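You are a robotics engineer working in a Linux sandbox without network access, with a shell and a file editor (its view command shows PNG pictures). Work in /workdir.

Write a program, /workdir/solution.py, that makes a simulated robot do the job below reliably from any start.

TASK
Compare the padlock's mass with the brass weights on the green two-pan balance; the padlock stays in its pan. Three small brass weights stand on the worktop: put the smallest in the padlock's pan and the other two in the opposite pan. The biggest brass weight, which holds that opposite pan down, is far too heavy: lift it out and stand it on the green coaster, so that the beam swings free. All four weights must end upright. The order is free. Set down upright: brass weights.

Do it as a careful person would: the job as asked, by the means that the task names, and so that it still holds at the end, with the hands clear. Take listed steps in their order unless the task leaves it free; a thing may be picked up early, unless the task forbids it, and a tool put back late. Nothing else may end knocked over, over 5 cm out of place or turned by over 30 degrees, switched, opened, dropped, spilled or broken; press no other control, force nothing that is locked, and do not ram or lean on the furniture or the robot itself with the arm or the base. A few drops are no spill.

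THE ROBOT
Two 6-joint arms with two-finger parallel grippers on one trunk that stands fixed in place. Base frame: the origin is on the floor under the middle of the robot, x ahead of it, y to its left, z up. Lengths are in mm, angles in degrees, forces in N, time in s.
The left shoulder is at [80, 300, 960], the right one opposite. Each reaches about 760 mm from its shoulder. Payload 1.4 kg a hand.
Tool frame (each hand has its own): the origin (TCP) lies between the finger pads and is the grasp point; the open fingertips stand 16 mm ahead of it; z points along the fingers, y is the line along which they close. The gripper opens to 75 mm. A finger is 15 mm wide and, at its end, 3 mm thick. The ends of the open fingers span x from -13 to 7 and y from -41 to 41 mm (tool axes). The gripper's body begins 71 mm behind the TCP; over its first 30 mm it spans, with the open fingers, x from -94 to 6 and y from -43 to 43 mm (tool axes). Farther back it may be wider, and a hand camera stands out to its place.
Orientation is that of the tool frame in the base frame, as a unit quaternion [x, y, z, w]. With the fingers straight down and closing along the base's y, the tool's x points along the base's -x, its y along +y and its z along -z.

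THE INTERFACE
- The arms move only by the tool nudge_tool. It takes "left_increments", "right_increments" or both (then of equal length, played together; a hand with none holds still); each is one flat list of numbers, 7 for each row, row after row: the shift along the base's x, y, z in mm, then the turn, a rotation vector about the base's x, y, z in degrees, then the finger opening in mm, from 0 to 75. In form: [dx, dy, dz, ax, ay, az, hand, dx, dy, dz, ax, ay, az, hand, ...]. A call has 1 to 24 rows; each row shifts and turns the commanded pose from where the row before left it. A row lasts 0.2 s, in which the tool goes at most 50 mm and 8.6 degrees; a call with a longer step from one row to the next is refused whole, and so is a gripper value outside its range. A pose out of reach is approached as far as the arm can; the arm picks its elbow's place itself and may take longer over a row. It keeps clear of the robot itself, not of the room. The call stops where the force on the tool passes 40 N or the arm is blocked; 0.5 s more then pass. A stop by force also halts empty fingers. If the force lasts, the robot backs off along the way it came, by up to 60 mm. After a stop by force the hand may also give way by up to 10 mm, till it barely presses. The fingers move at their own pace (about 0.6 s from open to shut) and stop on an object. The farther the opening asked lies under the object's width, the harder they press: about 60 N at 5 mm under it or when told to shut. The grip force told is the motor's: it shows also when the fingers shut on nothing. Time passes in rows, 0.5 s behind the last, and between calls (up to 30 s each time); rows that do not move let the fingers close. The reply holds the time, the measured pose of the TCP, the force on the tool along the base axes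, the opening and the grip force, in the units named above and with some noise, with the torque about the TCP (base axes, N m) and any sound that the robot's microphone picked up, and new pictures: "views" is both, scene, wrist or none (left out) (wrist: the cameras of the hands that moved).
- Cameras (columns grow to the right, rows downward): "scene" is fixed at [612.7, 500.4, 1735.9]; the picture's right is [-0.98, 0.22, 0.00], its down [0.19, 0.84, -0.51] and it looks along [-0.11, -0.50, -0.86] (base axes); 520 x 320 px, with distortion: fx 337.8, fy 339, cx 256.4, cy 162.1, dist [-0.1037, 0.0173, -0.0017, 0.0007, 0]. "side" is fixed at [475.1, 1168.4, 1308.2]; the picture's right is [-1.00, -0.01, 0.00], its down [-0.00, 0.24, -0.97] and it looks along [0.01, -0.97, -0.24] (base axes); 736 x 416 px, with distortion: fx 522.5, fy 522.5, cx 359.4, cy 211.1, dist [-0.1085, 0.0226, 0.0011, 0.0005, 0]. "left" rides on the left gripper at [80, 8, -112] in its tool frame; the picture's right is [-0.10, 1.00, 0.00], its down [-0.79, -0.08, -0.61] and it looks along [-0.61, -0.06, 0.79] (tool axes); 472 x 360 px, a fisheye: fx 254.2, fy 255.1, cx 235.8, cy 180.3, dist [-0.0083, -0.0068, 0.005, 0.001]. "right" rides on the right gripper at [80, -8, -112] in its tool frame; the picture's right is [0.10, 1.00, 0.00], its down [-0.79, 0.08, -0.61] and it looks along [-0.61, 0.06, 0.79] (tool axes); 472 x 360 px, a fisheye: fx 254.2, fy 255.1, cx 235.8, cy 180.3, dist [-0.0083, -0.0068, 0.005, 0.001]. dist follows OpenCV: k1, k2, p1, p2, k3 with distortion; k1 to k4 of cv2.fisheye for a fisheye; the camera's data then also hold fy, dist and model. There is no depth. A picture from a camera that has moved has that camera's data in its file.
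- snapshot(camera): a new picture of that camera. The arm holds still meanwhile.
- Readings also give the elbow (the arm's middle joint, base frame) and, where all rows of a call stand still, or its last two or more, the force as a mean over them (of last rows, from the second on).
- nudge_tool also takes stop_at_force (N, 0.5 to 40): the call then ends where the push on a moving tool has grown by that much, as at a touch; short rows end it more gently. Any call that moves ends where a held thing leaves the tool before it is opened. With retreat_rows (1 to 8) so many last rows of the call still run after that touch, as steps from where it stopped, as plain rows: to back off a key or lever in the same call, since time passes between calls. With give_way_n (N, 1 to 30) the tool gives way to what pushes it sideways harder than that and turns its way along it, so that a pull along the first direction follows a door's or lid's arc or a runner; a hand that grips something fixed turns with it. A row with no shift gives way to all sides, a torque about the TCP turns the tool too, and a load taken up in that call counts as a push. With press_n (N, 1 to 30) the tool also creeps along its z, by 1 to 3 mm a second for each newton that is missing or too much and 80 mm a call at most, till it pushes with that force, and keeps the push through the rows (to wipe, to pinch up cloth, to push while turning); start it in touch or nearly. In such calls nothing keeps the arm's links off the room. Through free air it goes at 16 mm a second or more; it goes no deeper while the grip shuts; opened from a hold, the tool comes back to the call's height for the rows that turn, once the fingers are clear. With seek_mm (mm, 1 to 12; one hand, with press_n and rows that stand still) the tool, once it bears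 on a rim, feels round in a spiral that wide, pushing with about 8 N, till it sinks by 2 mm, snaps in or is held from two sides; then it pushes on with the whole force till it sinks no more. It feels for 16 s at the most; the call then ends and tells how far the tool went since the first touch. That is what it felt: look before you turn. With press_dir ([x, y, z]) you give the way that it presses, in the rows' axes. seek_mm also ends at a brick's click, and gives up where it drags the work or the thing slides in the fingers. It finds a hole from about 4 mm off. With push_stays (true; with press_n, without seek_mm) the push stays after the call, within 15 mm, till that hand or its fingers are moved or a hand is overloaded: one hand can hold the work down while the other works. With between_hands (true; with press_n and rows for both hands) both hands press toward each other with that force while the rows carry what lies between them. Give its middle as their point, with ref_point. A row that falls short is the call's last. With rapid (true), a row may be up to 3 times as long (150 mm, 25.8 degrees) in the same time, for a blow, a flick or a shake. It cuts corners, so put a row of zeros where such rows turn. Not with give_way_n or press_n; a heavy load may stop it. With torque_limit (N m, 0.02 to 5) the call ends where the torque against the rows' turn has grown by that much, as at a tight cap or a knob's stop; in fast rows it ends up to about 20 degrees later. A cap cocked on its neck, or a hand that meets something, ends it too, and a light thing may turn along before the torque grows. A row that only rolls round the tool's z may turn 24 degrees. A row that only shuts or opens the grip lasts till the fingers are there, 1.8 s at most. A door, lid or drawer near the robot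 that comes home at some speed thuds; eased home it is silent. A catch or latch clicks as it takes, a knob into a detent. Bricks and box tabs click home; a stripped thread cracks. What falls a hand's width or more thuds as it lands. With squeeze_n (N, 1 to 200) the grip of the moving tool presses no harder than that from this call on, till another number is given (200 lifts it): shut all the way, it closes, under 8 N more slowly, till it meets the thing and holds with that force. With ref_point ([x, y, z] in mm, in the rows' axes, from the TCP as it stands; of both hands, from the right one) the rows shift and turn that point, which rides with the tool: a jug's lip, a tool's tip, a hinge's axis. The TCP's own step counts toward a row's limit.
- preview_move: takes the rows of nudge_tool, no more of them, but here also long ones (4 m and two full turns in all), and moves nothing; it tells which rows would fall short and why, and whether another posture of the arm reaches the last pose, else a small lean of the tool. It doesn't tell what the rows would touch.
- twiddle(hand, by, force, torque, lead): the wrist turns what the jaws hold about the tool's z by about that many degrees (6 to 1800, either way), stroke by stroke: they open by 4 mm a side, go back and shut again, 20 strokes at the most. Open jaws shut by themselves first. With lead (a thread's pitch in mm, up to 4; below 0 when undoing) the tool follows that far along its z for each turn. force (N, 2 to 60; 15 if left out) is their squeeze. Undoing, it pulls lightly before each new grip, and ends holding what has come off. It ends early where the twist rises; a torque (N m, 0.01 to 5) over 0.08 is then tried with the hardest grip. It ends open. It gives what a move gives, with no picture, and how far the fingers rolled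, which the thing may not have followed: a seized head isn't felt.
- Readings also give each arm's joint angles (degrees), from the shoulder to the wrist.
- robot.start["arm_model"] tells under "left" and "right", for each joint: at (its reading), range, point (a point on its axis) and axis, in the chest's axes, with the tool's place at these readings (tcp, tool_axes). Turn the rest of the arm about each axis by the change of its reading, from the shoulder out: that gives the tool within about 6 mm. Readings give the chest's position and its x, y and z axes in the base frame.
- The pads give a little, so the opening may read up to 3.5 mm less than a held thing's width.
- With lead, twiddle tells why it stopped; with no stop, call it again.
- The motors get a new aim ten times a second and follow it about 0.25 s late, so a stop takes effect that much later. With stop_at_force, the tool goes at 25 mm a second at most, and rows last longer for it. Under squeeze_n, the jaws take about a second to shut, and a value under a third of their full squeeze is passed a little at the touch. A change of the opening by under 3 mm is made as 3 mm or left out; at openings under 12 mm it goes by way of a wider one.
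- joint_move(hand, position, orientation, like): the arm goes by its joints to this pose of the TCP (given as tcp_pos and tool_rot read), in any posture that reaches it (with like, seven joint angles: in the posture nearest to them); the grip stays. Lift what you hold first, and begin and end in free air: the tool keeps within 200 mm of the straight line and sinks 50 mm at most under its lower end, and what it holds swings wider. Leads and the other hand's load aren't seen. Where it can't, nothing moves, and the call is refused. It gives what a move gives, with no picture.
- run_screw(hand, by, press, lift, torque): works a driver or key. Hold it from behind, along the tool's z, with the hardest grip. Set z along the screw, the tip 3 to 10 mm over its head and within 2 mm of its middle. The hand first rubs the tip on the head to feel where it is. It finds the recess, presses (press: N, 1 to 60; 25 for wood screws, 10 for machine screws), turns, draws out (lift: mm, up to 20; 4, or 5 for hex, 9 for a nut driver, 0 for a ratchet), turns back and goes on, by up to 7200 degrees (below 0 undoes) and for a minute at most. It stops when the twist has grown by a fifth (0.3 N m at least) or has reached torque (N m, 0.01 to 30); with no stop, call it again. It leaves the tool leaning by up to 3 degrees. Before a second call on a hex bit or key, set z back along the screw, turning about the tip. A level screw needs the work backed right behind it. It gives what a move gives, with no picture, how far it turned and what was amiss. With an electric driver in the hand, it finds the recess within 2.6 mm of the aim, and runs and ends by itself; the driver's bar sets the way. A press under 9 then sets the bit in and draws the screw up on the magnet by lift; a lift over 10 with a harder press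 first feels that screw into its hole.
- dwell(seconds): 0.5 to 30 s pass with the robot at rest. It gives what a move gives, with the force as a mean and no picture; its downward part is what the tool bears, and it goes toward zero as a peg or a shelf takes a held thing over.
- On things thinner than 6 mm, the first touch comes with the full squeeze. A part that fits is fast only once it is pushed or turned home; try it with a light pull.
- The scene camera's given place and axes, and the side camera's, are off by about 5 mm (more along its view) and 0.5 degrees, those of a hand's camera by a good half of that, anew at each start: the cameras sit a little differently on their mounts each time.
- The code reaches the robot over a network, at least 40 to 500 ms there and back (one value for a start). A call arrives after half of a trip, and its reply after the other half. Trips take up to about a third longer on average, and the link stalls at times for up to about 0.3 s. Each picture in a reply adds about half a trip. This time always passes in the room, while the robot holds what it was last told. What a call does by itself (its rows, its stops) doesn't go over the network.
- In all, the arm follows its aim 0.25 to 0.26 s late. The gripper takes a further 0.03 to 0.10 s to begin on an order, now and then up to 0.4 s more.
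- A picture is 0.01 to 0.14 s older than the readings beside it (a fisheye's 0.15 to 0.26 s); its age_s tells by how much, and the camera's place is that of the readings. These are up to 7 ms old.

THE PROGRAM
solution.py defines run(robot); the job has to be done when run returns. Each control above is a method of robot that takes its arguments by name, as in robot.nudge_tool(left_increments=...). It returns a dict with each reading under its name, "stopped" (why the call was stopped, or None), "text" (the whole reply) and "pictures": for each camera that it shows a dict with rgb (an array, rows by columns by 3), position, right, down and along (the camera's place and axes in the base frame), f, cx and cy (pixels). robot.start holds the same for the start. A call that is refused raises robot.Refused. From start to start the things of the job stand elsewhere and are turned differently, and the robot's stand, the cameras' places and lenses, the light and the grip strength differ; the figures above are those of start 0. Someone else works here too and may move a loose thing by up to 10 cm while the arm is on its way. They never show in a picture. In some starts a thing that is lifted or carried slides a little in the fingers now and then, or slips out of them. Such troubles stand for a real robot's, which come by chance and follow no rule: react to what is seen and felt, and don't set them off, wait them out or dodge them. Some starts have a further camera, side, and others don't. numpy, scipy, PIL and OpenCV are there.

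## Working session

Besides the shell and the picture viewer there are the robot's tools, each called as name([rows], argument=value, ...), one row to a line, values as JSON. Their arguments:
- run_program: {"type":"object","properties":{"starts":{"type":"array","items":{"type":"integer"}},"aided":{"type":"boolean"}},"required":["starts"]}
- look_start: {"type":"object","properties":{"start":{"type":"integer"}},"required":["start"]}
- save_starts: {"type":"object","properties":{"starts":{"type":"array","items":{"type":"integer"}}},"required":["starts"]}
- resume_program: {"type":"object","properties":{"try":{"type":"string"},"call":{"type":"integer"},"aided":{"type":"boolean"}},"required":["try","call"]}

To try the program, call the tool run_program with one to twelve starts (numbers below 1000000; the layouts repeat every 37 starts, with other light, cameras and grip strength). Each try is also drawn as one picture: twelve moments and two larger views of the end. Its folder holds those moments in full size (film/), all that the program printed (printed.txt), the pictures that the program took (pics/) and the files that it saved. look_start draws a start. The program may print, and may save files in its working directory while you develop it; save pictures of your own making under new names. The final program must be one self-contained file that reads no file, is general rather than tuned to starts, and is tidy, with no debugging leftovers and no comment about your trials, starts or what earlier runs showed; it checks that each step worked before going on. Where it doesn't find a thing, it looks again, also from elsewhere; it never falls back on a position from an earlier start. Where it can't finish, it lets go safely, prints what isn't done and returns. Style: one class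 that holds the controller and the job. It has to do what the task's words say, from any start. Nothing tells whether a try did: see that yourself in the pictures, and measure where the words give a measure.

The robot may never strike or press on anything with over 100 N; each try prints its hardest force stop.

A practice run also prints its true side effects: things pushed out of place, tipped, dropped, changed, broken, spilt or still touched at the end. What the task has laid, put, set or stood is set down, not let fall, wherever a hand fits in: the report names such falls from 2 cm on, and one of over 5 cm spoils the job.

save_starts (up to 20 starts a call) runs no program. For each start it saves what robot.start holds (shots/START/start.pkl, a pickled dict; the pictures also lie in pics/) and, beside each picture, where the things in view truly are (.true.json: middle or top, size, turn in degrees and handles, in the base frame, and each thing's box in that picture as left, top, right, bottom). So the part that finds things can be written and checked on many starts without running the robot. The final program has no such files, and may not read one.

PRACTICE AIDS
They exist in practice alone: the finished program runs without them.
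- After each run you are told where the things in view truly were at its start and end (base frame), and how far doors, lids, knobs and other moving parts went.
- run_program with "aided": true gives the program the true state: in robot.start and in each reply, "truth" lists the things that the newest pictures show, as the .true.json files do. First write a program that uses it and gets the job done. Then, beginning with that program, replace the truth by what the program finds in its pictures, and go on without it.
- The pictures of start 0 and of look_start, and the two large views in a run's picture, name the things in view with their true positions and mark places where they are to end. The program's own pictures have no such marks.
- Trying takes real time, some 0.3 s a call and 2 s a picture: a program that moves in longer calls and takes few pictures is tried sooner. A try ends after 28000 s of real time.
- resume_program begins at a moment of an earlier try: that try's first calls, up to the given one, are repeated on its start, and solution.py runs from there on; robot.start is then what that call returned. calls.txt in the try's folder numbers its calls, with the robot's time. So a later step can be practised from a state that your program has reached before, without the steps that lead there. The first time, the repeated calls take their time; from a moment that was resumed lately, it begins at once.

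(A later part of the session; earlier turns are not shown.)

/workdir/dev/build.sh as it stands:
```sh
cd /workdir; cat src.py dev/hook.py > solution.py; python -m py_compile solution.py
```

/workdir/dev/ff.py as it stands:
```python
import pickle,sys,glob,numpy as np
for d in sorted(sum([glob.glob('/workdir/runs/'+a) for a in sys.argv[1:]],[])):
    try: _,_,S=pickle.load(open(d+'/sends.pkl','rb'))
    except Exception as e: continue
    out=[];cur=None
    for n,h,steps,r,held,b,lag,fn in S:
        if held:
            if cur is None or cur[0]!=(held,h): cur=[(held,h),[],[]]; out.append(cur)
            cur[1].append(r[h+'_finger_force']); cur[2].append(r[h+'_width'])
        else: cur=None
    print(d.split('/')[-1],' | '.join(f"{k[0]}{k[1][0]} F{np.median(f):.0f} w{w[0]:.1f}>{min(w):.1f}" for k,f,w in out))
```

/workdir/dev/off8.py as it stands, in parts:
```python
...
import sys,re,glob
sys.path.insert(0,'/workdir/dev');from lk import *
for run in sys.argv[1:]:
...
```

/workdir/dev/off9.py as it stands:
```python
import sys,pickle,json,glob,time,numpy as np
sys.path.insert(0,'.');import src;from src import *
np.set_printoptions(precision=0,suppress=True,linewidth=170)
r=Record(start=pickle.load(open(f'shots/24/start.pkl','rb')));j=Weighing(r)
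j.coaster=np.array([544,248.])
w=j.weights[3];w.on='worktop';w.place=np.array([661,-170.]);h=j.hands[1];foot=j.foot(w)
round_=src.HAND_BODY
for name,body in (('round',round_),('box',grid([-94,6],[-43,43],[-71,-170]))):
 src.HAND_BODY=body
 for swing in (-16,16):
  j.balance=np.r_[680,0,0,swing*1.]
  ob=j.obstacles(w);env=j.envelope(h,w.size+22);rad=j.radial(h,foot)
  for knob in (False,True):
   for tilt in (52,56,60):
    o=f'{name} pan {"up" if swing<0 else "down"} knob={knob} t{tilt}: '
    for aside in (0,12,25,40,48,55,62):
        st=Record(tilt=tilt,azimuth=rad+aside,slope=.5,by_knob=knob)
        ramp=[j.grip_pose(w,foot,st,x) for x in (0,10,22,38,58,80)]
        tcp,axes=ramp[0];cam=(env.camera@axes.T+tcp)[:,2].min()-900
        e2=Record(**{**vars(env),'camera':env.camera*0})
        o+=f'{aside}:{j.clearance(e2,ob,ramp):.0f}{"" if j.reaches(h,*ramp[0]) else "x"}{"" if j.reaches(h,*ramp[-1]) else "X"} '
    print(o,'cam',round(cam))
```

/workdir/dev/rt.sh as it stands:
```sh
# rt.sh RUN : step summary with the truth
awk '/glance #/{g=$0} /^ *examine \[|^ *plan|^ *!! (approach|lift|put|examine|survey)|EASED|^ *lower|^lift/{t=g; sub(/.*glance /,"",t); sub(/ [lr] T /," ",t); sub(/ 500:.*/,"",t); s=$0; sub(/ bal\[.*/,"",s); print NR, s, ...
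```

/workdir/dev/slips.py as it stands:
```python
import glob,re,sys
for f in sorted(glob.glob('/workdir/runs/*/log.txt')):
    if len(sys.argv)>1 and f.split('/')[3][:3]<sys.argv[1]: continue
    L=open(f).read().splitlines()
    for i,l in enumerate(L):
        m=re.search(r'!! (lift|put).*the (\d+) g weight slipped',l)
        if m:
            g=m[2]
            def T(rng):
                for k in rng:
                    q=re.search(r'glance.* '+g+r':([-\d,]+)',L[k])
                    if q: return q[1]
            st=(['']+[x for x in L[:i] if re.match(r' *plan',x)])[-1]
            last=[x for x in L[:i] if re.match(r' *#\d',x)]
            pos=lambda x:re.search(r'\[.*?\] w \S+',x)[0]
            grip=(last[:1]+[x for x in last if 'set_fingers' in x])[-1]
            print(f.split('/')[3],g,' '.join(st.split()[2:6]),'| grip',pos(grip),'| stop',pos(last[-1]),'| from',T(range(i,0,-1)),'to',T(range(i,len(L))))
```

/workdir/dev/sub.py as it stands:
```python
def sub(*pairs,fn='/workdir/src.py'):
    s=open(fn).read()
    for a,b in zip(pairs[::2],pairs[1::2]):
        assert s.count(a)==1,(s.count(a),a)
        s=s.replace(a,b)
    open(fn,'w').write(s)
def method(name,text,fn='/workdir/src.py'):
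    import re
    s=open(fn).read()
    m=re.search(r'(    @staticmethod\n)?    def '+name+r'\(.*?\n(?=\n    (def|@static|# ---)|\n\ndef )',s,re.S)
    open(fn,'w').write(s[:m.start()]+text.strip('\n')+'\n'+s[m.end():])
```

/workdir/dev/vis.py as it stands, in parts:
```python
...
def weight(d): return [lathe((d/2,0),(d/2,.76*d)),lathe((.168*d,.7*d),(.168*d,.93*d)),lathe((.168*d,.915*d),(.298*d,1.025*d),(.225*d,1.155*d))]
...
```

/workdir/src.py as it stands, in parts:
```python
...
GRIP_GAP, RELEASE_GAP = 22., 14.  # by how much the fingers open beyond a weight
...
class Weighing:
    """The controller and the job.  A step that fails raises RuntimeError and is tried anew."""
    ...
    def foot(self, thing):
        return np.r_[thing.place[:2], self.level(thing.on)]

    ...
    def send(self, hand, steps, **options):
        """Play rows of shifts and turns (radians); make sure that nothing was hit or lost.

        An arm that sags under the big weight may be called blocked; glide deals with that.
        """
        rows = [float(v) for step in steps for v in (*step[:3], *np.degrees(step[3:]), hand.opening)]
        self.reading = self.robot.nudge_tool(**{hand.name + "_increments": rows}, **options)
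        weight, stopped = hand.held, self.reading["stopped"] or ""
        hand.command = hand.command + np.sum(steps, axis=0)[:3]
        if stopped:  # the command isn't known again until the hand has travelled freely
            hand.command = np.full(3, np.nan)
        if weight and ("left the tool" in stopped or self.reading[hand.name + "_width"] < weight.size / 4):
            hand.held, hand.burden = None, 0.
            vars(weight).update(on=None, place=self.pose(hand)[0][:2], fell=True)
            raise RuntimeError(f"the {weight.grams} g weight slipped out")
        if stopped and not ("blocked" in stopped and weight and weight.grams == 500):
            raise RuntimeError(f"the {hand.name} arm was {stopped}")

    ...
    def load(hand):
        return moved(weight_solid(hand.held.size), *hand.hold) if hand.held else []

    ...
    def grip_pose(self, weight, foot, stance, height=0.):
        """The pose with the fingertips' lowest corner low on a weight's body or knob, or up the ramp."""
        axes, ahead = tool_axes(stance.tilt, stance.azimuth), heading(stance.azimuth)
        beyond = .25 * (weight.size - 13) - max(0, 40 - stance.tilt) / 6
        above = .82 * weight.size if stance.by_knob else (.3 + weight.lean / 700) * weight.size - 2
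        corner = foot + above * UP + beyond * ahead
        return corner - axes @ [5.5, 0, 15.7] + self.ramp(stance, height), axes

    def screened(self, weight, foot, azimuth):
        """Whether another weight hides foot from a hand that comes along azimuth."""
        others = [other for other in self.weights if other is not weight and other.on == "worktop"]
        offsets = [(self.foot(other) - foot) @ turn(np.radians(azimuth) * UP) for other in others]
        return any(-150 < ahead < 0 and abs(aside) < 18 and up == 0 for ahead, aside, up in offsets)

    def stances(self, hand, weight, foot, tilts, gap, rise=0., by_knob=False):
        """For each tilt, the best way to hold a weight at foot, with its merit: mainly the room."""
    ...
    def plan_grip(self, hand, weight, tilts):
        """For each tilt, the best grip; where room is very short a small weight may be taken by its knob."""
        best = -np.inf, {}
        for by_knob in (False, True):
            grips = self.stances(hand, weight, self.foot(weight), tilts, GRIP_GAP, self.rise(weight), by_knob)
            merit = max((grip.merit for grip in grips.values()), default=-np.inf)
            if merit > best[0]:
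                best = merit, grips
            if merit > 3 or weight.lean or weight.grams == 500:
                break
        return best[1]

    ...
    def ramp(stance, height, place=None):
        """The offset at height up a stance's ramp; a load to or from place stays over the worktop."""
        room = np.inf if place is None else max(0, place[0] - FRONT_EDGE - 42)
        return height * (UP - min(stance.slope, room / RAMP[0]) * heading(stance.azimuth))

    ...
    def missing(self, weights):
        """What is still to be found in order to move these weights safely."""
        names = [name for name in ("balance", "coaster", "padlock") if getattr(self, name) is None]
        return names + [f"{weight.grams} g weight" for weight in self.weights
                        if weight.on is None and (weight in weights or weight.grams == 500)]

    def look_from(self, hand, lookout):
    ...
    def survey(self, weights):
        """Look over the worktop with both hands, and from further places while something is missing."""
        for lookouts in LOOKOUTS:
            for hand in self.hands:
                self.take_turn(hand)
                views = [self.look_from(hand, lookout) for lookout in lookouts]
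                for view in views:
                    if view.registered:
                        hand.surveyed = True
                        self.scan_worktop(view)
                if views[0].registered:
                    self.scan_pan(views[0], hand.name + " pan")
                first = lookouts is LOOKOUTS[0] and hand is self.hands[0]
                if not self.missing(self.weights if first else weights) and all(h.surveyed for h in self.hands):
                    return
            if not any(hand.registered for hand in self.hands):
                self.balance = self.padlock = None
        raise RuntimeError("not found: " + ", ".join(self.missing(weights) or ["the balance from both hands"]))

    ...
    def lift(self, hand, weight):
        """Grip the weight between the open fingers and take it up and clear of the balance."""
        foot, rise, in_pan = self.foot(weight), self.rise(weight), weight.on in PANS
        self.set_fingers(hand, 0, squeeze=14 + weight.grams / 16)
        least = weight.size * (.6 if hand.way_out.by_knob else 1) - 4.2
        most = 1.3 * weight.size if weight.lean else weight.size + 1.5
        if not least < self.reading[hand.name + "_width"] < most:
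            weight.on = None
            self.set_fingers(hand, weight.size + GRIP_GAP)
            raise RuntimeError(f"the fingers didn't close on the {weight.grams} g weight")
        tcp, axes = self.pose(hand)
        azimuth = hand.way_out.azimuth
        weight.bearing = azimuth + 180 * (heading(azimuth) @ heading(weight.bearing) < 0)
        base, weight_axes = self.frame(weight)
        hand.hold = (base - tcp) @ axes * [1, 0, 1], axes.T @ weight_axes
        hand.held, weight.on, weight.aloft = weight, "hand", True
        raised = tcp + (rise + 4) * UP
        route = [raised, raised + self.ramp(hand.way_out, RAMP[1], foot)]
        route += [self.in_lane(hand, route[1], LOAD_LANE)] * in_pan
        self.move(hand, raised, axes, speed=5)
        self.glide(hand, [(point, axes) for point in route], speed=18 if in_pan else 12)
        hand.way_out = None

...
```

```bash
cd /workdir && cat > /tmp/e3.py <<'EOF'
import sys,re; sys.path.insert(0,'/workdir/dev')
from sub import *
sub('''squeeze=14 + weight.grams / 16)''','''squeeze=200 if weight.grams == 500 else 18)''',
'''        above = .82 * weight.size if stance.by_knob else (.3 + weight.lean / 700) * weight.size - 2
''','''        above = (.78 if stance.by_knob else .3 + weight.lean / 700) * weight.size - 2
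''',
'''        """The pose with the fingertips' lowest corner low on a weight's body or knob, or up the ramp."""
''','''        """The pose with the fingertips' lowest corner beside a weight's body, or height up the ramp."""
''',
'''        """For each tilt, the best grip; where room is very short a small weight may be taken by its knob."""
''','''        """For each tilt, the best grip; where room is very short, a small weight may be taken high up."""
''',
'''        if stopped and not ("blocked" in stopped and weight and weight.grams == 500):
''','''        sagging = "blocked" in stopped and weight and weight.grams == 500
        if stopped and not sagging and "left the tool" not in stopped:
''',
'''                        if weight.on is None and (weight in weights or weight.grams == 500)]
''','''                        if weight.on is None and (weight in weights or weight.aloft and weight.place is None)]
''',
'''        raise RuntimeError("not found: "''','''        for weight in weights:
            weight.turns += 3
        raise RuntimeError("not found: "''')
s=open('/workdir/src.py').read().replace('by_knob','high_grip'); open('/workdir/src.py','w').write(s)
s=open('/workdir/dev/hook.py').read().replace('by_knob','high_grip'); open('/workdir/dev/hook.py','w').write(s)
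EOF
python /tmp/e3.py && sed -i 's/by_knob/high_grip/g' dev/off9.py dev/off7.py && grep -n "high_grip" src.py && python dev/off9.py | head -6 && cat dev/off4.py | head -30
```

```text
836:        above = (.78 if stance.high_grip else .3 + weight.lean / 700) * weight.size - 2
846:    def stances(self, hand, weight, foot, tilts, gap, rise=0., high_grip=False):
852:            straight = Record(tilt=tilt, azimuth=radial, slope=0, high_grip=high_grip)
859:                stance = Record(tilt=tilt, azimuth=radial + aside, slope=slope, high_grip=high_grip)
860:                cost = abs(aside) / 18 + slope / 2 + 3 * self.screened(weight, foot, stance.azimuth) + high_grip
897:        for high_grip in (False, True):
898:            grips = self.stances(hand, weight, self.foot(weight), tilts, GRIP_GAP, self.rise(weight), high_grip)
1123:        least = weight.size * (.6 if hand.way_out.high_grip else 1) - 4.2
round pan up knob=False t52: 0:-6 12:-4 25:-4 40:1 48:4X 55:7xX 62:9xX  cam 8
round pan up knob=False t56: 0:-4 12:-3 25:2 40:7 48:11X 55:13xX 62:14xX  cam -3
round pan up knob=False t60: 0:-3 12:3 25:9 40:8 48:12 55:13X 62:13xX  cam -14
round pan up knob=True t52: 0:-5 12:-5 25:-4 40:-0 48:3xX 55:5xX 62:8xX  cam 18
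round pan up knob=True t56: 0:-4 12:-3 25:1 40:7 48:9X 55:12xX 62:12xX  cam 7
round pan up knob=True t60: 0:-4 12:-0 25:6 40:7 48:10 55:13xX 62:12xX  cam -4
import sys,pickle,json,glob,time,numpy as np
sys.path.insert(0,'.');from src import *
np.set_printoptions(precision=0,suppress=True,linewidth=170)
class R: pass
for s in map(int,sys.argv[1:]) if sys.argv[1:] else range(37):
    r=R();r.start=pickle.load(open(f'shots/{s}/start.pkl','rb'));j=Weighing(r);T={};t0=time.time()
    for f in glob.glob(f'shots/{s}/pics/*.true.json'):
        for t in json.load(open(f))['things']:
            if 'size' in t and 'centre' in t: T[t['name']]=np.array(t['centre'][:2])
    j.balance=np.r_[T['two-pan balance'],0,16];j.coaster=T['green coaster'];j.padlock=Record(on='left pan',place=j.pan('left pan')[:2]+[15,-3],yaw=0)
    for w in j.weights:
        w.place=T.get(f'{w.grams} g brass weight');w.on='worktop' if w.grams<500 else 'right pan';w.goal={500:'coaster',20:'left pan'}.get(w.grams,'right pan')
    o=str(s)
    for k in range(8):
        if not j.undone():break
        w=j.undone()[0]
        try:
            h,g,sup=j.plan(w)
            tcp,axes=j.grip_pose(w,j.foot(w),g);h.hold=(j.foot(w)-tcp)@axes,axes.T;h.held=w;w.on='hand';j.balance[3]=-16
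            st=j.choose_setting(h,sup);h.held=None;w.on=sup;w.place=st.place
            o+=f' |{w.grams}{h.name[0]} t{g.tilt} m{g.merit:.0f}{"K"*g.by_knob}>{sup[0]} t{st.tilt:.0f} m{st.merit:.0f}'
        except RuntimeError as e: o+=str(e);break
    print(o,f'{time.time()-t0:.0f}s')
```

```bash
cd /workdir && sed -i 's/by_knob/high_grip/g' dev/off4.py && sed -i 's/stance.azimuth) + high_grip$/stance.azimuth)/' src.py && sh dev/build.sh && (timeout 560 python dev/off4.py $(seq 0 18) > /tmp/o1.txt & timeout 560 python dev/off4.py $(seq 19 36) > /tmp/o2.txt; wait); cat /tmp/o1.txt /tmp/o2.txt | grep -E "K|m-|m[0-4][>K ]|reach|can't" | cut -c1-210; cat /tmp/o1.txt /tmp/o2.txt | wc -l
```

```text
24 |500r t72 m10>c t72 m11 |20l t56 m12>l t56 m9 |100r t56 m12>r t60 m9 |50r t56 m1K>r t56 m10 6s
36 |500r t64 m11>c t64 m12 |20l t56 m1K>l t56 m8 |100r t52 m9>r t56 m9 |50r t56 m12>r t56 m11 9s
37
```

```bash
cd /workdir && grep -h "^plan 20 " runs/*_start{73,110,147,184}/log.txt | cut -c1-80; cat > /tmp/o36.py <<'EOF'
import sys,pickle,json,glob,time,numpy as np
sys.path.insert(0,'.');from src import *
s=36
r=Record(start=pickle.load(open(f'shots/{s}/start.pkl','rb')));j=Weighing(r);T={}
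for f in glob.glob(f'shots/{s}/pics/*.true.json'):
    for t in json.load(open(f))['things']:
        if 'size' in t and 'centre' in t: T[t['name']]=np.array(t['centre'][:2])
j.balance=np.r_[T['two-pan balance'],0,-16];j.coaster=T['green coaster']
for w in j.weights: w.place=T.get(f'{w.grams} g brass weight');w.on='worktop'
j.weights[0].place=j.coaster;j.weights[0].on='coaster'
print(j.balance,[(w.grams,w.place) for w in j.weights])
w=j.weights[1]
for hg in (False,True):
  for h in j.hands:
    print(hg,h.name,[(t,round(s.azimuth),s.slope,round(s.merit,1)) for t,s in j.stances(h,w,j.foot(w),range(40,81,4),GRIP_GAP,6,hg).items()])
EOF
python /tmp/o36.py
```

```text
plan 20 left t52 az-2 sl0.5 m6.5 left pan bal[674.1 -50.6 -0. -15.8]
plan 20 left t56 az-2 sl0.5 m3.8 left pan bal[675.1 -55.1 -0. -15.9]
plan 20 left t56 az-2 sl0.5 m3.8 left pan bal[675.1 -55.1 -0. -15.9]
plan 20 left t48 az-26 sl0.5 m11.8 left pan bal[675.1 -55.1 -0.  15.7]
plan 20 left t52 az13 sl0.5 m1.0 left pan bal[684.1 -58.5  0. -15.9]
[680. -50.   0. -16.] [(500, array([541., 170.])), (20, array([612.,  25.])), (100, array([ 598., -150.])), (50, array([566., -98.]))]
False left [(40, -14, 0.5, np.float64(-5.3)), (44, -14, 0.5, np.float64(-5.3)), (48, -26, 0.5, np.float64(-4.7)), (52, 14, 0.5, np.float64(0.3)), (56, -1, 0.5, np.float64(-1.5)), (60, -1, 0.5, np.float64(-4.0)), (64, -1, 0.5, np.float64(-4.4)), (68, -1, 0.5, np.float64(-5.6)), (72, -1, 0.5, np.float64(-7.4))]
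False right [(44, 30, 0.5, np.float64(-2.2)), (48, 18, 0.5, np.float64(-1.2)), (52, 18, 0.5, np.float64(2.5)), (56, 5, 0.5, np.float64(-2.6)), (60, 5, 0.5, np.float64(-5.0)), (64, 5, 0.5, np.float64(-5.6)), (68, 5, 0.5, np.float64(-6.7)), (72, 5, 0.5, np.float64(-8.6))]
True left [(40, -14, 0.5, np.float64(-5.3)), (44, -14, 0.5, np.float64(-5.3)), (48, 14, 1.2, np.float64(-3.8)), (52, 14, 0.5, np.float64(-0.2)), (56, -1, 0.5, np.float64(1.1)), (60, -1, 0.5, np.float64(-1.8)), (64, -1, 0.5, np.float64(-4.4)), (68, -1, 0.5, np.float64(-5.6)), (72, -1, 0.5, np.float64(-7.4))]
True right [(48, 18, 0.5, np.float64(-1.3)), (52, 18, 0.5, np.float64(2.5)), (56, 5, 0.5, np.float64(2.2)), (60, 5, 0.5, np.float64(-3.0)), (64, 5, 0.5, np.float64(-5.6)), (68, 5, 0.5, np.float64(-6.7)), (72, 5, 0.5, np.float64(-8.6))]grep: runs/*_start184/log.txt: No such file or directory
```

```bash
cd /workdir && python - <<'EOF'
import sys; sys.path.insert(0,'/workdir/dev')
from sub import *
sub('''                cost = abs(aside) / 18 + slope / 2 + 3 * self.screened(weight, foot, stance.azimuth)
''','''                cost = abs(aside) / 18 + slope / 2 + high_grip + 3 * self.screened(weight, foot, stance.azimuth)
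''')
EOF
sh dev/build.sh; python dev/off4.py 24 36 | cut -c1-200
```

```text
24 |500r t72 m10>c t72 m11 |20l t56 m12>l t56 m9 |100r t56 m12>r t60 m9 |50r t56 m-0K>r t56 m10 7s
36 |500r t64 m11>c t64 m12 |20r t52 m3>l t64 m5 |100r t52 m9>r t56 m9 |50r t56 m12>r t56 m11 8s
```

run_program(starts=[172,68,53,96], aided=true)

```text
start 172: the program ran to its end; ended at 653 s after 319 calls; force stops 0; side effects: weight tipped; picture: runs/032_start172/film.png
truly, at the start (base frame, mm): 20 g brass weight middle [534.0, 121.0, 909.0], turned -66.0 degrees; left balance pan top [680.0, 99.0, 1012.0], turned -90.0 degrees; 100 g brass weight middle [527.0, -108.0, 915.0], turned 8.0 degrees; right balance pan top [680.0, -99.0, 980.0], turned -90.0 degrees; 50 g brass weight middle [661.0, -170.0, 912.0], turned 70.0 degrees; 500 g brass weight middle [700.0, -99.0, 1006.0], turned 0.0 degrees; green coaster middle [544.0, 248.0, 902.0], turned -107.0 degrees; dishwasher start button middle [508.0, -212.0, 783.0], slid to -0.0 (shut 0.0, open 2.0); dishwasher power button middle [508.0, 126.0, 783.0], slid to -0.0 (shut 0.0, open 2.0); dishwasher program dial middle [499.0, 67.0, 789.0], turned to -0.0 degrees (shut 0.0, open 240.0); black patterned coffee saucer middle [713.0, 310.0, 908.0], turned 0.0 degrees; black patterned coffee cup middle [720.0, 313.0, 931.0], turned 19.0 degrees; right balance pan middle [680.0, -99.0, 982.0], turned to -9.0 degrees (shut -12.0, open 12.0); left balance pan middle [680.0, 99.0, 1013.0], turned to -9.0 degrees (shut -12.0, open 12.0); padlock middle [695.0, 96.0, 1019.0], turned 0.0 degrees; two-pan balance middle [680.0, 0.0, 967.0], turned -90.0 degrees
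truly, at the end (base frame, mm): 20 g brass weight middle [662.0, 107.0, 989.0], turned -49.0 degrees; left balance pan top [686.0, 102.0, 980.0], turned -84.0 degrees; 100 g brass weight middle [719.0, -114.0, 1027.0], turned 7.0 degrees; right balance pan top [705.0, -94.0, 1012.0], turned -84.0 degrees; 50 g brass weight middle [644.0, -148.0, 910.0], turned -6.0 degrees; 500 g brass weight middle [549.0, 255.0, 931.0], turned 29.0 degrees; green coaster middle [544.0, 248.0, 902.0], turned -107.0 degrees; dishwasher start button middle [508.0, -212.0, 783.0], slid to -0.0 (shut 0.0, open 2.0); dishwasher power button middle [508.0, 126.0, 783.0], slid to -0.0 (shut 0.0, open 2.0); black patterned coffee cup middle [720.0, 313.0, 931.0], turned 19.0 degrees; black patterned coffee saucer middle [713.0, 310.0, 908.0], turned 0.0 degrees; dishwasher program dial middle [499.0, 67.0, 789.0], turned to -0.0 degrees (shut 0.0, open 240.0); left balance pan middle [686.0, 102.0, 982.0], turned to 9.0 degrees (shut -12.0, open 12.0); right balance pan middle [705.0, -94.0, 1013.0], turned to 9.0 degrees (shut -12.0, open 12.0); padlock middle [700.0, 110.0, 988.0], turned 5.0 degrees
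truly, parts that move: dishwasher start button slides from 0 (shut) to 2 (open) mm: -0 at the start, -0 to -0 on the way, -0 at the end; dishwasher power button slides from 0 (shut) to 2 (open) mm: -0 at the start, -0 to -0 on the way, -0 at the end; dishwasher program dial turns from 0 (shut) to 240 (open) degrees: -0 at the start, -0 to -0 on the way, -0 at the end; right balance pan turns from -12 (shut) to 12 (open) degrees: -9 at the start, -9 to -9 on the way, -9 at the end; left balance pan turns from -12 (shut) to 12 (open) degrees: -9 at the start, -9 to -9 on the way, -9 at the end; balance beam turns from -9 (shut) to 9 (open) degrees: 9 at the start, -9 to 9 on the way, -9 at the end; coffee machine button slides from 0 (shut) to 3 (open) mm: -0 at the start, -0 to -0 on the way, -0 at the end; right balance pan turns from -12 (shut) to 12 (open) degrees: 9 at the start, 9 to 9 on the way, 9 at the end
Trouble: the 500 g weight slipped out.
Trouble: the 500 g weight slipped out.
Trouble: the 20 g weight is not where it was.
Trouble: the fingers don't get round the 50 g weight.
Trouble: the 50 g weight slipped out.
Trouble: the fingers didn't close on the 50 g weight.
Trouble: the fingers don't get round the 50 g weight.
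Trouble: the 50 g weight slipped out.
Trouble: neither hand can pick up the fallen 50 g weight.
Trouble: neither hand can pick up the fallen 50 g weight.
Trouble: neither hand can pick up the fallen 50 g weight.
Trouble: neither hand can pick up the fallen 50 g weight.
Trouble: neither hand can pick up the fallen 50 g weight.
Trouble: neither hand can pick up the fallen 50 g weight.
Trouble: neither hand can pick up the fallen 50 g weight.
Not done: the 50 g weight is not seen standing in its place.

start 68: the program ran to its end; ended at 482 s after 249 calls; force stops 0; side effects: none; picture: runs/032_start68/film.png
truly, at the start (base frame, mm): 20 g brass weight middle [606.0, 89.0, 909.0], turned 23.0 degrees; left balance pan top [680.0, 49.0, 1012.0], turned -90.0 degrees; 100 g brass weight middle [534.0, -349.0, 915.0], turned 0.0 degrees; right balance pan top [680.0, -149.0, 980.0], turned -90.0 degrees; 50 g brass weight middle [528.0, -71.0, 912.0], turned 83.0 degrees; 500 g brass weight middle [700.0, -149.0, 1006.0], turned 0.0 degrees; green coaster middle [574.0, 216.0, 902.0], turned 62.0 degrees; dishwasher start button middle [508.0, -262.0, 783.0], slid to -0.0 (shut 0.0, open 2.0); dishwasher power button middle [508.0, 76.0, 783.0], slid to -0.0 (shut 0.0, open 2.0); dishwasher program dial middle [499.0, 17.0, 789.0], turned to -0.0 degrees (shut 0.0, open 240.0); black patterned coffee saucer middle [713.0, 260.0, 908.0], turned 0.0 degrees; black patterned coffee cup middle [720.0, 263.0, 931.0], turned 19.0 degrees; right balance pan middle [680.0, -149.0, 982.0], turned to -9.0 degrees (shut -12.0, open 12.0); two-pan balance middle [680.0, -50.0, 967.0], turned -90.0 degrees; balance beam middle [680.0, -50.0, 965.0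], turned to 9.0 degrees (shut -9.0, open 9.0); corner drawer middle [717.0, 492.0, 765.0], slid to 0.0 (shut 0.0, open 379.0)
truly, at the end (base frame, mm): 20 g brass weight middle [655.0, 58.0, 1005.0], turned 35.0 degrees; left balance pan top [680.0, 50.0, 996.0], turned -90.0 degrees; 100 g brass weight middle [694.0, -171.0, 1011.0], turned 24.0 degrees; right balance pan top [680.0, -150.0, 996.0], turned -90.0 degrees; 50 g brass weight middle [657.0, -156.0, 1008.0], turned -14.0 degrees; 500 g brass weight middle [579.0, 212.0, 931.0], turned -4.0 degrees; green coaster middle [574.0, 216.0, 902.0], turned 62.0 degrees; dishwasher start button middle [508.0, -262.0, 783.0], slid to -0.0 (shut 0.0, open 2.0); black patterned coffee cup middle [720.0, 263.0, 931.0], turned 19.0 degrees; right balance pan middle [680.0, -150.0, 997.0], turned to -0.2 degrees (shut -12.0, open 12.0); black patterned coffee saucer middle [713.0, 260.0, 908.0], turned 0.0 degrees; dishwasher power button middle [508.0, 76.0, 783.0], slid to -0.0 (shut 0.0, open 2.0); water glass middle [730.0, 540.0, 963.0], turned 25.0 degrees; left balance pan middle [680.0, 50.0, 997.0], turned to -0.2 degrees (shut -12.0, open 12.0); balance beam middle [680.0, -50.0, 965.0], turned to 0.2 degrees (shut -9.0, open 9.0); dishwasher program dial middle [499.0, 17.0, 789.0], turned to -0.0 degrees (shut 0.0, open 240.0)
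truly, parts that move: dishwasher start button slides from 0 (shut) to 2 (open) mm: -0 at the start, -0 to -0 on the way, -0 at the end; dishwasher power button slides from 0 (shut) to 2 (open) mm: -0 at the start, -0 to -0 on the way, -0 at the end; dishwasher program dial turns from 0 (shut) to 240 (open) degrees: -0 at the start, -0 to -0 on the way, -0 at the end; right balance pan turns from -12 (shut) to 12 (open) degrees: -9 at the start, -9 to -9 on the way, -9 at the end; balance beam turns from -9 (shut) to 9 (open) degrees: 9 at the start, -9 to 9 on the way, 0.2 at the end; corner drawer slides from 0 (shut) to 379 (open) mm: 0 at the start, 0 to 0 on the way, 0 at the end; left balance pan turns from -12 (shut) to 12 (open) degrees: -9 at the start, -9 to -9 on the way, -9 at the end; coffee machine button slides from 0 (shut) to 3 (open) mm: -0 at the start, -0 to -0 on the way, -0 at the end
Trouble: the 500 g weight slipped out.
Trouble: the 50 g weight slipped out.

start 53: the program ran to its end; ended at 289 s after 144 calls; force stops 0; side effects: none; picture: runs/032_start53/film.png
truly, at the start (base frame, mm): 20 g brass weight middle [505.0, -61.0, 909.0], turned 13.0 degrees; left balance pan top [680.0, 49.0, 1012.0], turned -90.0 degrees; 100 g brass weight middle [571.0, -275.0, 915.0], turned -180.0 degrees; right balance pan top [680.0, -149.0, 980.0], turned -90.0 degrees; 50 g brass weight middle [586.0, -79.0, 912.0], turned 3.0 degrees; 500 g brass weight middle [700.0, -149.0, 1006.0], turned 0.0 degrees; green coaster middle [539.0, 202.0, 902.0], turned -88.0 degrees; dishwasher start button middle [508.0, -262.0, 783.0], slid to -0.0 (shut 0.0, open 2.0); dishwasher power button middle [508.0, 76.0, 783.0],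 slid to -0.0 (shut 0.0, open 2.0); dishwasher program dial middle [499.0, 17.0, 789.0], turned to -0.0 degrees (shut 0.0, open 240.0); black patterned coffee saucer middle [713.0, 260.0, 908.0], turned 0.0 degrees; black patterned coffee cup middle [720.0, 263.0, 931.0], turned 19.0 degrees; right balance pan middle [680.0, -149.0, 982.0], turned to -9.0 degrees (shut -12.0, open 12.0); two-pan balance middle [680.0, -50.0, 967.0], turned -90.0 degrees; balance beam middle [680.0, -50.0, 965.0], turned to 9.0 degrees (shut -9.0, open 9.0); corner drawer middle [717.0, 492.0, 765.0], slid to 0.0 (shut 0.0, open 379.0)
truly, at the end (base frame, mm): 20 g brass weight middle [656.0, 57.0, 1005.0], turned 42.0 degrees; left balance pan top [680.0, 50.0, 996.0], turned -90.0 degrees; 100 g brass weight middle [672.0, -129.0, 1011.0], turned -168.0 degrees; right balance pan top [680.0, -150.0, 996.0], turned -90.0 degrees; 50 g brass weight middle [661.0, -169.0, 1008.0], turned 42.0 degrees; 500 g brass weight middle [540.0, 207.0, 931.0], turned 24.0 degrees; green coaster middle [539.0, 202.0, 902.0], turned -88.0 degrees; dishwasher start button middle [508.0, -262.0, 783.0], slid to -0.0 (shut 0.0, open 2.0); black patterned coffee cup middle [720.0, 263.0, 931.0], turned 19.0 degrees; right balance pan middle [680.0, -150.0, 997.0], turned to -0.1 degrees (shut -12.0, open 12.0); black patterned coffee saucer middle [713.0, 260.0, 908.0], turned 0.0 degrees; dishwasher power button middle [508.0, 76.0, 783.0], slid to -0.0 (shut 0.0, open 2.0); water glass middle [730.0, 540.0, 963.0], turned 25.0 degrees; left balance pan middle [680.0, 50.0, 997.0], turned to -0.1 degrees (shut -12.0, open 12.0); balance beam middle [680.0, -50.0, 965.0], turned to 0.1 degrees (shut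 -9.0, open 9.0); dishwasher program dial middle [499.0, 17.0, 789.0], turned to -0.0 degrees (shut 0.0, open 240.0)
truly, parts that move: dishwasher start button slides from 0 (shut) to 2 (open) mm: -0 at the start, -0 to -0 on the way, -0 at the end; dishwasher power button slides from 0 (shut) to 2 (open) mm: -0 at the start, -0 to -0 on the way, -0 at the end; dishwasher program dial turns from 0 (shut) to 240 (open) degrees: -0 at the start, -0 to -0 on the way, -0 at the end; right balance pan turns from -12 (shut) to 12 (open) degrees: -9 at the start, -9 to -9 on the way, -9 at the end; balance beam turns from -9 (shut) to 9 (open) degrees: 9 at the start, -9 to 9 on the way, 0.1 at the end; corner drawer slides from 0 (shut) to 379 (open) mm: 0 at the start, 0 to 0 on the way, 0 at the end; left balance pan turns from -12 (shut) to 12 (open) degrees: -9 at the start, -9 to -9 on the way, -9 at the end; coffee machine button slides from 0 (shut) to 3 (open) mm: -0 at the start, -0 to -0 on the way, -0 at the end

start 96: the program ran to its end; ended at 322 s after 179 calls; force stops 0; side effects: none; picture: runs/032_start96/film.png
truly, at the start (base frame, mm): 20 g brass weight middle [605.0, 72.0, 909.0], turned -107.0 degrees; left balance pan top [680.0, 99.0, 1012.0], turned -90.0 degrees; 100 g brass weight middle [690.0, -229.0, 915.0], turned -157.0 degrees; right balance pan top [680.0, -99.0, 980.0], turned -90.0 degrees; 50 g brass weight middle [599.0, -22.0, 912.0], turned -75.0 degrees; 500 g brass weight middle [700.0, -99.0, 1006.0], turned 0.0 degrees; green coaster middle [564.0, 242.0, 902.0], turned -83.0 degrees; dishwasher start button middle [508.0, -212.0, 783.0], slid to -0.0 (shut 0.0, open 2.0); dishwasher power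 button middle [508.0, 126.0, 783.0], slid to -0.0 (shut 0.0, open 2.0); dishwasher program dial middle [499.0, 67.0, 789.0], turned to 0.0 degrees (shut 0.0, open 240.0); black patterned coffee saucer middle [713.0, 310.0, 908.0], turned 0.0 degrees; black patterned coffee cup middle [720.0, 313.0, 931.0], turned 19.0 degrees; right balance pan middle [680.0, -99.0, 982.0], turned to -9.0 degrees (shut -12.0, open 12.0); left balance pan middle [680.0, 99.0, 1013.0], turned to -9.0 degrees (shut -12.0, open 12.0); padlock middle [695.0, 96.0, 1019.0], turned 0.0 degrees; two-pan balance middle [680.0, 0.0, 967.0], turned -90.0 degrees
truly, at the end (base frame, mm): 20 g brass weight middle [654.0, 108.0, 1005.0], turned -115.0 degrees; left balance pan top [680.0, 100.0, 996.0], turned -90.0 degrees; 100 g brass weight middle [695.0, -121.0, 1011.0], turned -152.0 degrees; right balance pan top [680.0, -100.0, 996.0], turned -90.0 degrees; 50 g brass weight middle [654.0, -107.0, 1008.0], turned -84.0 degrees; 500 g brass weight middle [565.0, 243.0, 931.0], turned 47.0 degrees; green coaster middle [564.0, 242.0, 902.0], turned -83.0 degrees; dishwasher start button middle [508.0, -212.0, 783.0], slid to -0.0 (shut 0.0, open 2.0); black patterned coffee cup middle [720.0, 313.0, 931.0], turned 19.0 degrees; black patterned coffee saucer middle [713.0, 310.0, 908.0], turned 0.0 degrees; dishwasher power button middle [508.0, 126.0, 783.0], slid to -0.0 (shut 0.0, open 2.0); left balance pan middle [680.0, 100.0, 997.0], turned to -0.0 degrees (shut -12.0, open 12.0); right balance pan middle [680.0, -100.0, 997.0], turned to -0.0 degrees (shut -12.0, open 12.0); dishwasher program dial middle [499.0, 67.0, 789.0], turned to 0.0 degrees (shut 0.0, open 240.0); padlock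 middle [695.0, 98.0, 1004.0], turned 0.0 degrees; water glass middle [730.0, 590.0, 963.0], turned 25.0 degrees
truly, parts that move: dishwasher start button slides from 0 (shut) to 2 (open) mm: -0 at the start, -0 to -0 on the way, -0 at the end; dishwasher power button slides from 0 (shut) to 2 (open) mm: -0 at the start, -0 to -0 on the way, -0 at the end; dishwasher program dial turns from 0 (shut) to 240 (open) degrees: 0 at the start, 0 to 0 on the way, 0 at the end; right balance pan turns from -12 (shut) to 12 (open) degrees: -9 at the start, -9 to -9 on the way, -9 at the end; left balance pan turns from -12 (shut) to 12 (open) degrees: -9 at the start, -9 to -9 on the way, -9 at the end; balance beam turns from -9 (shut) to 9 (open) degrees: 9 at the start, -9 to 9 on the way, 0 at the end; coffee machine button slides from 0 (shut) to 3 (open) mm: -0 at the start, -0 to -0 on the way, -0 at the end; right balance pan turns from -12 (shut) to 12 (open) degrees: 9 at the start, 9 to 9 on the way, 9 at the end
```

```bash
cd /workdir && python dev/slips.py 032; python dev/ff.py '032*'; sh dev/rt.sh 032_start172 | cut -c1-170 | sed -n '14,34p'; awk '/^plan 50 /{n++} n==1' runs/032_start172/log.txt | cut -c1-150 | sed 's/500:.*//' | sed -n '6,60p'
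```

```text
032_start172 500 right t72 az-8 sl0.5 | grip [699.3 -107.9 1001.3] w 44.2 | stop [681.6 -108.1 1145.8] w 0.0 | from 700,-99,980,0 to 681,-97,980,0
032_start172 500 right t72 az18 sl0.5 | grip [681. -101.9 1003.5] w 43.8 | stop [663.1 -106.9 1152.2] w 0.0 | from 681,-97,980,0 to 658,-101,980,0
032_start172 50 right t56 az52 sl0.5K | grip [658. -175.6 930.2] w 11.0 | stop [660.6 -175.1 933.7] w 0.0 | from 661,-170,900,0 to 656,-170,900,0
032_start172 50 right t52 az51 sl0.5K | grip [642. -183.2 919.2] w 19.4 | stop [624.3 -191.1 970.5] w 0.0 | from 658,-174,900,0 to 644,-148,898,90
032_start68 500 right t64 az1 sl0.5 | grip [702.9 -149.8 1001.5] w 44.3 | stop [547.5 -89. 1087.6] w 0.0 | from 547,-182,1050,1 to 510,-101,900,0
032_start68 50 right t52 az21 sl0.5 | grip [574.7 -103.5 916.7] w 19.8 | stop [559. -109.7 971.7] w 6.1 | from 574,-96,900,0 to 546,-318,896,90
032_start172 500r F51 w44.2>44.2 | 500r F51 w43.8>43.8 | 500r F50 w44.2>44.0 | 20l F15 w14.1>14.1 | 100r F15 w25.1>25.1 | 50r F15 w19.4>19.4
032_start53 500r F52 w44.2>43.2 | 20l F17 w13.9>13.9 | 100r F15 w25.4>25.4 | 50r F17 w19.7>19.7
032_start68 500r F56 w44.3>44.3 | 500r F56 w44.3>44.3 | 20l F14 w14.0>14.0 | 100r F15 w25.2>24.8 | 50r F14 w19.8>19.8 | 50r F15 w19.6>19.6 | 50r F15 w19.8>19.6
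032_start96 500r F57 w44.1>44.1 | 500l F54 w43.7>43.3 | 20l F16 w14.1>14.1 | 100r F16 w25.1>25.1 | 50r F15 w19.8>19.8
291 lower [654.1 101.3 998.3] | #129 20:635,108,1013,8 100:527,-108,900,0 50:661,-170,900,0
304 plan 100 right t56 az22 sl0.5 m11.8 right pan | #138 20:657,105,980,0 100:527,-108,900,0 50:661,-170,900,0
339 lift right 100 | #156 20:657,105,980,0 100:527,-108,900,0 50:661,-170,900,0
365 lower [690.1 -127.5 1031.8] | #165 20:657,105,980,0 100:671,-125,1048,5 50:661,-170,900,0
379 plan 50 right t52 az52 sl0.5 m1.6 right pan | #175 20:657,105,980,0 100:694,-120,1012,0 50:661,-170,900,0
406 EASED [7.2 18.6 -6.8] | #186 20:657,106,987,0 100:695,-121,1005,0 50:661,-170,900,0
413 EASED [2.1 20.1 -1.2] | #189 20:657,106,991,0 100:696,-121,1001,0 50:661,-170,900,0
416 !! approach ("the fingers don't get round the 50 g weight") | #193 20:657,107,992,0 100:696,-121,1000,0 50:661,-170,900,0
420 plan 50 right t56 az52 sl0.5K m-1.1 right pan | #193 20:657,107,992,0 100:696,-121,1000,0 50:661,-170,900,0
446 EASED [6.6 20.7 -1.2] | #204 20:657,106,984,0 100:697,-120,1008,0 50:661,-170,900,0
456 lift right 50 | #215 20:658,106,980,0 100:703,-118,1012,0 50:661,-170,900,0
461 !! lift ('the 50 g weight slipped out') | #215 20:658,106,980,0 100:703,-118,1012,0 50:661,-170,900,0
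490 examine [0.5, 0.43] [652.6 -179.3] lean0 b0 | #230 20:658,106,980,0 100:703,-118,1012,0 50:656,-170,900,0
491 plan 50 right t52 az52 sl0.5K m5.5 right pan | #230 20:658,106,980,0 100:703,-118,1012,0 50:656,-170,900,0
531 lift right 50 | #252 20:658,107,985,0 100:703,-118,1006,0 50:656,-170,900,0
534 !! lift ("the fingers didn't close on the 50 g weight") | #252 20:658,107,985,0 100:703,-118,1006,0 50:656,-170,900,0
551 plan 50 right t48 az52 sl1.2 m4.0 right pan | #261 20:659,107,980,0 100:704,-117,1012,0 50:658,-174,900,0
579 EASED [6.8 18.6 -6.2] | #271 20:659,107,984,0 100:704,-118,1008,0 50:658,-174,900,0
586 EASED [0.4 19.8 -2.6] | #276 20:659,108,990,0 100:706,-117,1001,0 50:658,-174,900,0
589 !! approach ("the fingers don't get round the 50 g weight") | #280 20:659,108,989,0 100:706,-117,1002,0 50:658,-174,900,0
593 plan 50 right t52 az51 sl0.5K m6.0 right pan | #280 20:659,108,989,0 100:706,-117,1002,0 50:658,-174,900,0
 move [633. -213.3 998.3]
  #178 382s glide r 12 [630.9 -213. 1000.7] w 42.9 f [-8. 0. -2.] 
 glance #179 r T 20:657,105,980,0 100:694,-120,1012,0 50:661,-170,900,0 
 look #179 r True 0.37/1 sh[0.9 -7. -4.8] sk[1.3 0.9 -0.3] sw-15.9
 scan_worktop [0.73, 0.85] 
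 track True [0.73] 50 [664.8 -178.6] shz-2.9
 move [648.5 -198.9 956.3]
  #180 385s glide r 8 [648.5 -199.1 957.8] w 42.9 f [-6. 0. -0.] 
 glance #181 r T 20:657,105,980,0 100:694,-120,1012,0 50:661,-170,900,0 
 track True [0.65] 50 [663.7 -174.8] shz-2.8
 move [654.9 -185.7 932.3]
  #182 388s glide r 5 [654.3 -186.4 928.1] w 42.9 f [2. -1. 2.] 
 glance #183 r T 20:657,105,980,0 100:694,-120,1012,0 50:661,-170,900,0 
 track True [0.58] 50 [663.5 -173.8] shz-3.4
 move [658.5 -180.  920.3]
  #184 391s glide r 4 [654.8 -185.8 925.4] w 43.1 f [-3. -3. 2.] 
  #185 393s glide r 4 [656. -185.6 920.4] w 43.1 f [-6. -6. 3.] 
 glance #186 r T 20:657,106,987,0 100:695,-121,1005,0 50:661,-170,900,0 
 track True [0.57] 50 [663.2 -173.8] shz-3.0
 trim [658.8 -179.3 918.3]
  #187 395s trim r 3 [657.9 -185.7 917.2] w 42.9 f [-12. -8.  1.] 
  #188 397s eases_off r 4 [658.9 -186.7 917.1] w 42.9 f [5. -4. 4.] 
  EASED [7.2 18.6 -6.8]
 glance #189 r T 20:657,106,991,0 100:696,-121,1001,0 50:661,-170,900,0 
 track True [0.63] 50 [664.6 -170.8] shz-3.0
 trim [660.2 -176.3 918.3]
  #190 399s trim r 3 [659.7 -186.1 917.1] w 42.9 f [2. -4. 3.] 
  #191 401s trim r 3 [659.7 -185.6 917.1] w 42.9 f [-4. -5. 2.] 
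  #192 402s eases_off r 4 [660.8 -186.4 917.3] w 42.9 f [4. -2. 3.] 
  EASED [2.1 20.1 -1.2]
 glance #193 r T 20:657,107,992,0 100:696,-121,1000,0 50:661,-170,900,0 
 track True [0.53] 50 [664.3 -170.2] shz-3.4
 !! approach RuntimeError("the fingers don't get round the 50 g weight")
move [638.9 -213.7 986.9]
 #194 407s glide r 12 [640.3 -204.7 984.7] w 42.9 f [2. -0. -2.] 
 #195 408s glide r 4 [637.8 -214.  996.1] w 42.9 f [-6. 0. -2.] 
```

```bash
cd /workdir && python - <<'EOF'
import pickle,numpy as np
s=pickle.load(open('shots/24/start.pkl','rb'));a=s['arm_model']['right']
for k in range(7): print(k,a['at'][k],a['range'][k],a['point'][k],a['axis'][k])
print(a['tcp'])
EOF
cat dev/exp_tip.py | head -40; ls dev
```

```text
0 -0.19 [-148.0, 173.0] [60.0, -300.0, -40.9] [0.0, 0.0, 1.0]
1 26.77 [-88.0, 118.0] [80.0, -300.0, 0.0] [0.0032, 1.0, 0.0]
2 0.0 [0.0, 0.0] [80.0, -300.0, 0.0] [0.0, 0.0, 0.0]
3 93.23 [2.0, 175.0] [198.9, -300.4, 235.7] [0.0032, 1.0, 0.0]
4 59.89 [-88.0, 88.0] [441.1, -301.2, 165.1] [0.0032, 1.0, 0.0]
5 89.65 [2.0, 178.0] [480.7, -301.4, 91.2] [-1.0, 0.0032, -0.0019]
6 -0.29 [-118.0, 118.0] [441.3, -301.0, 55.8] [0.0019, 0.0062, -1.0]
[397.5, -300.3, -75.2]


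def experiment(s):
    rng = np.random.default_rng(int(abs(s.reading['left_tcp_pos'][0] * 1000 + s.reading['right_tcp_pos'][1] * 77)))
    s.attempt(s.prepare); s.survey(s.weights)
    for w in s.weights: w.goal = "worktop"
    def right(w):
        s.recover()
        if w.on is None: s.survey([w])
        if w.fell: s.examine(w)
        if w.lean:
            hand, grip, support = s.plan_righting(w); w.tried.append(grip.tilt)
            s.approach(hand, w, grip); w.tried.pop(); s.lift(hand, w); s.put(hand, support)
    for cycle, w in enumerate([s.weights[k] for k in (2, 1, 3, 2)]):
        try:
            s.recover()
            if w.on is None: s.survey([w])
            if w.lean: continue
            hand = s.hands[int(w.place[1] < s.balance[1])]
            grips = s.plan_grip(hand, w, [44, 48, 52]); g = max(grips.values(), key=lambda g: g.merit)
            s.approach(hand, w, g); s.lift(hand, w)
            for _ in range(199):
                place = np.array([rng.uniform(545, 575), rng.uniform(-330, -20) if hand.side < 0 else rng.uniform(-20, 100), 936])
                axes = tool_axes(rng.uniform(35, 75), s.radial(hand, place) + rng.uniform(-30, 30)) @ turn([0, 0, rng.choice([-1, 1]) * rng.uniform(1.2, 1.6)])
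                if all(np.linalg.norm(o.place - place[:2]) > 95 for o in s.weights if o.on == 'worktop') and np.linalg.norm(s.coaster - place[:2]) > 100 and s.reaches(hand, place + 40 * UP, axes): break
            s.travel(hand, place + [-20, 0, 45], axes)
            s.move(hand, place, axes, speed=10)
            hand.held, hand.burden = None, 0.; vars(w).update(on=None, place=place[:2], fell=True)
            s.set_fingers(hand, w.size + 14); s.move(hand, place + [-30, 0, 60], axes)
        except (RuntimeError, ValueError) as e: print('setup', e); continue
        for k in range(6):
            if s.attempt(right, w) and not w.lean and not w.fell: print(cycle, w.grams, 'stands after', k); break
base.py
build.sh
cam.py
ctl.py
dq.py
e1.py
e2.py
e3.py
e4.py
ex.py
exp_tip.py
ff.py
fr.py
hook.py
kin.py
lg.sh
lk.py
m.png
m2.png
mkrep.py
mont.py
o4a.txt
o4b.txt
off1.py
off2.py
off3.py
off4.py
off5.py
off6.py
off7.py
off8.py
off9.py
ov.py
pan.pkl
pan1.py
pan2.py
pan3.py
rect.py
rows.pkl
rt.sh
sd.py
show.py
slips.py
src_v1.py
src_v2.py
src_v3.py
src_v4.py
src_v5.py
src_v6.py
sub.py
summ.py
t1.py
t2.py
t3.py
t4.py
t5.py
t6.py
tr.sh
vis.py
x46.py
```

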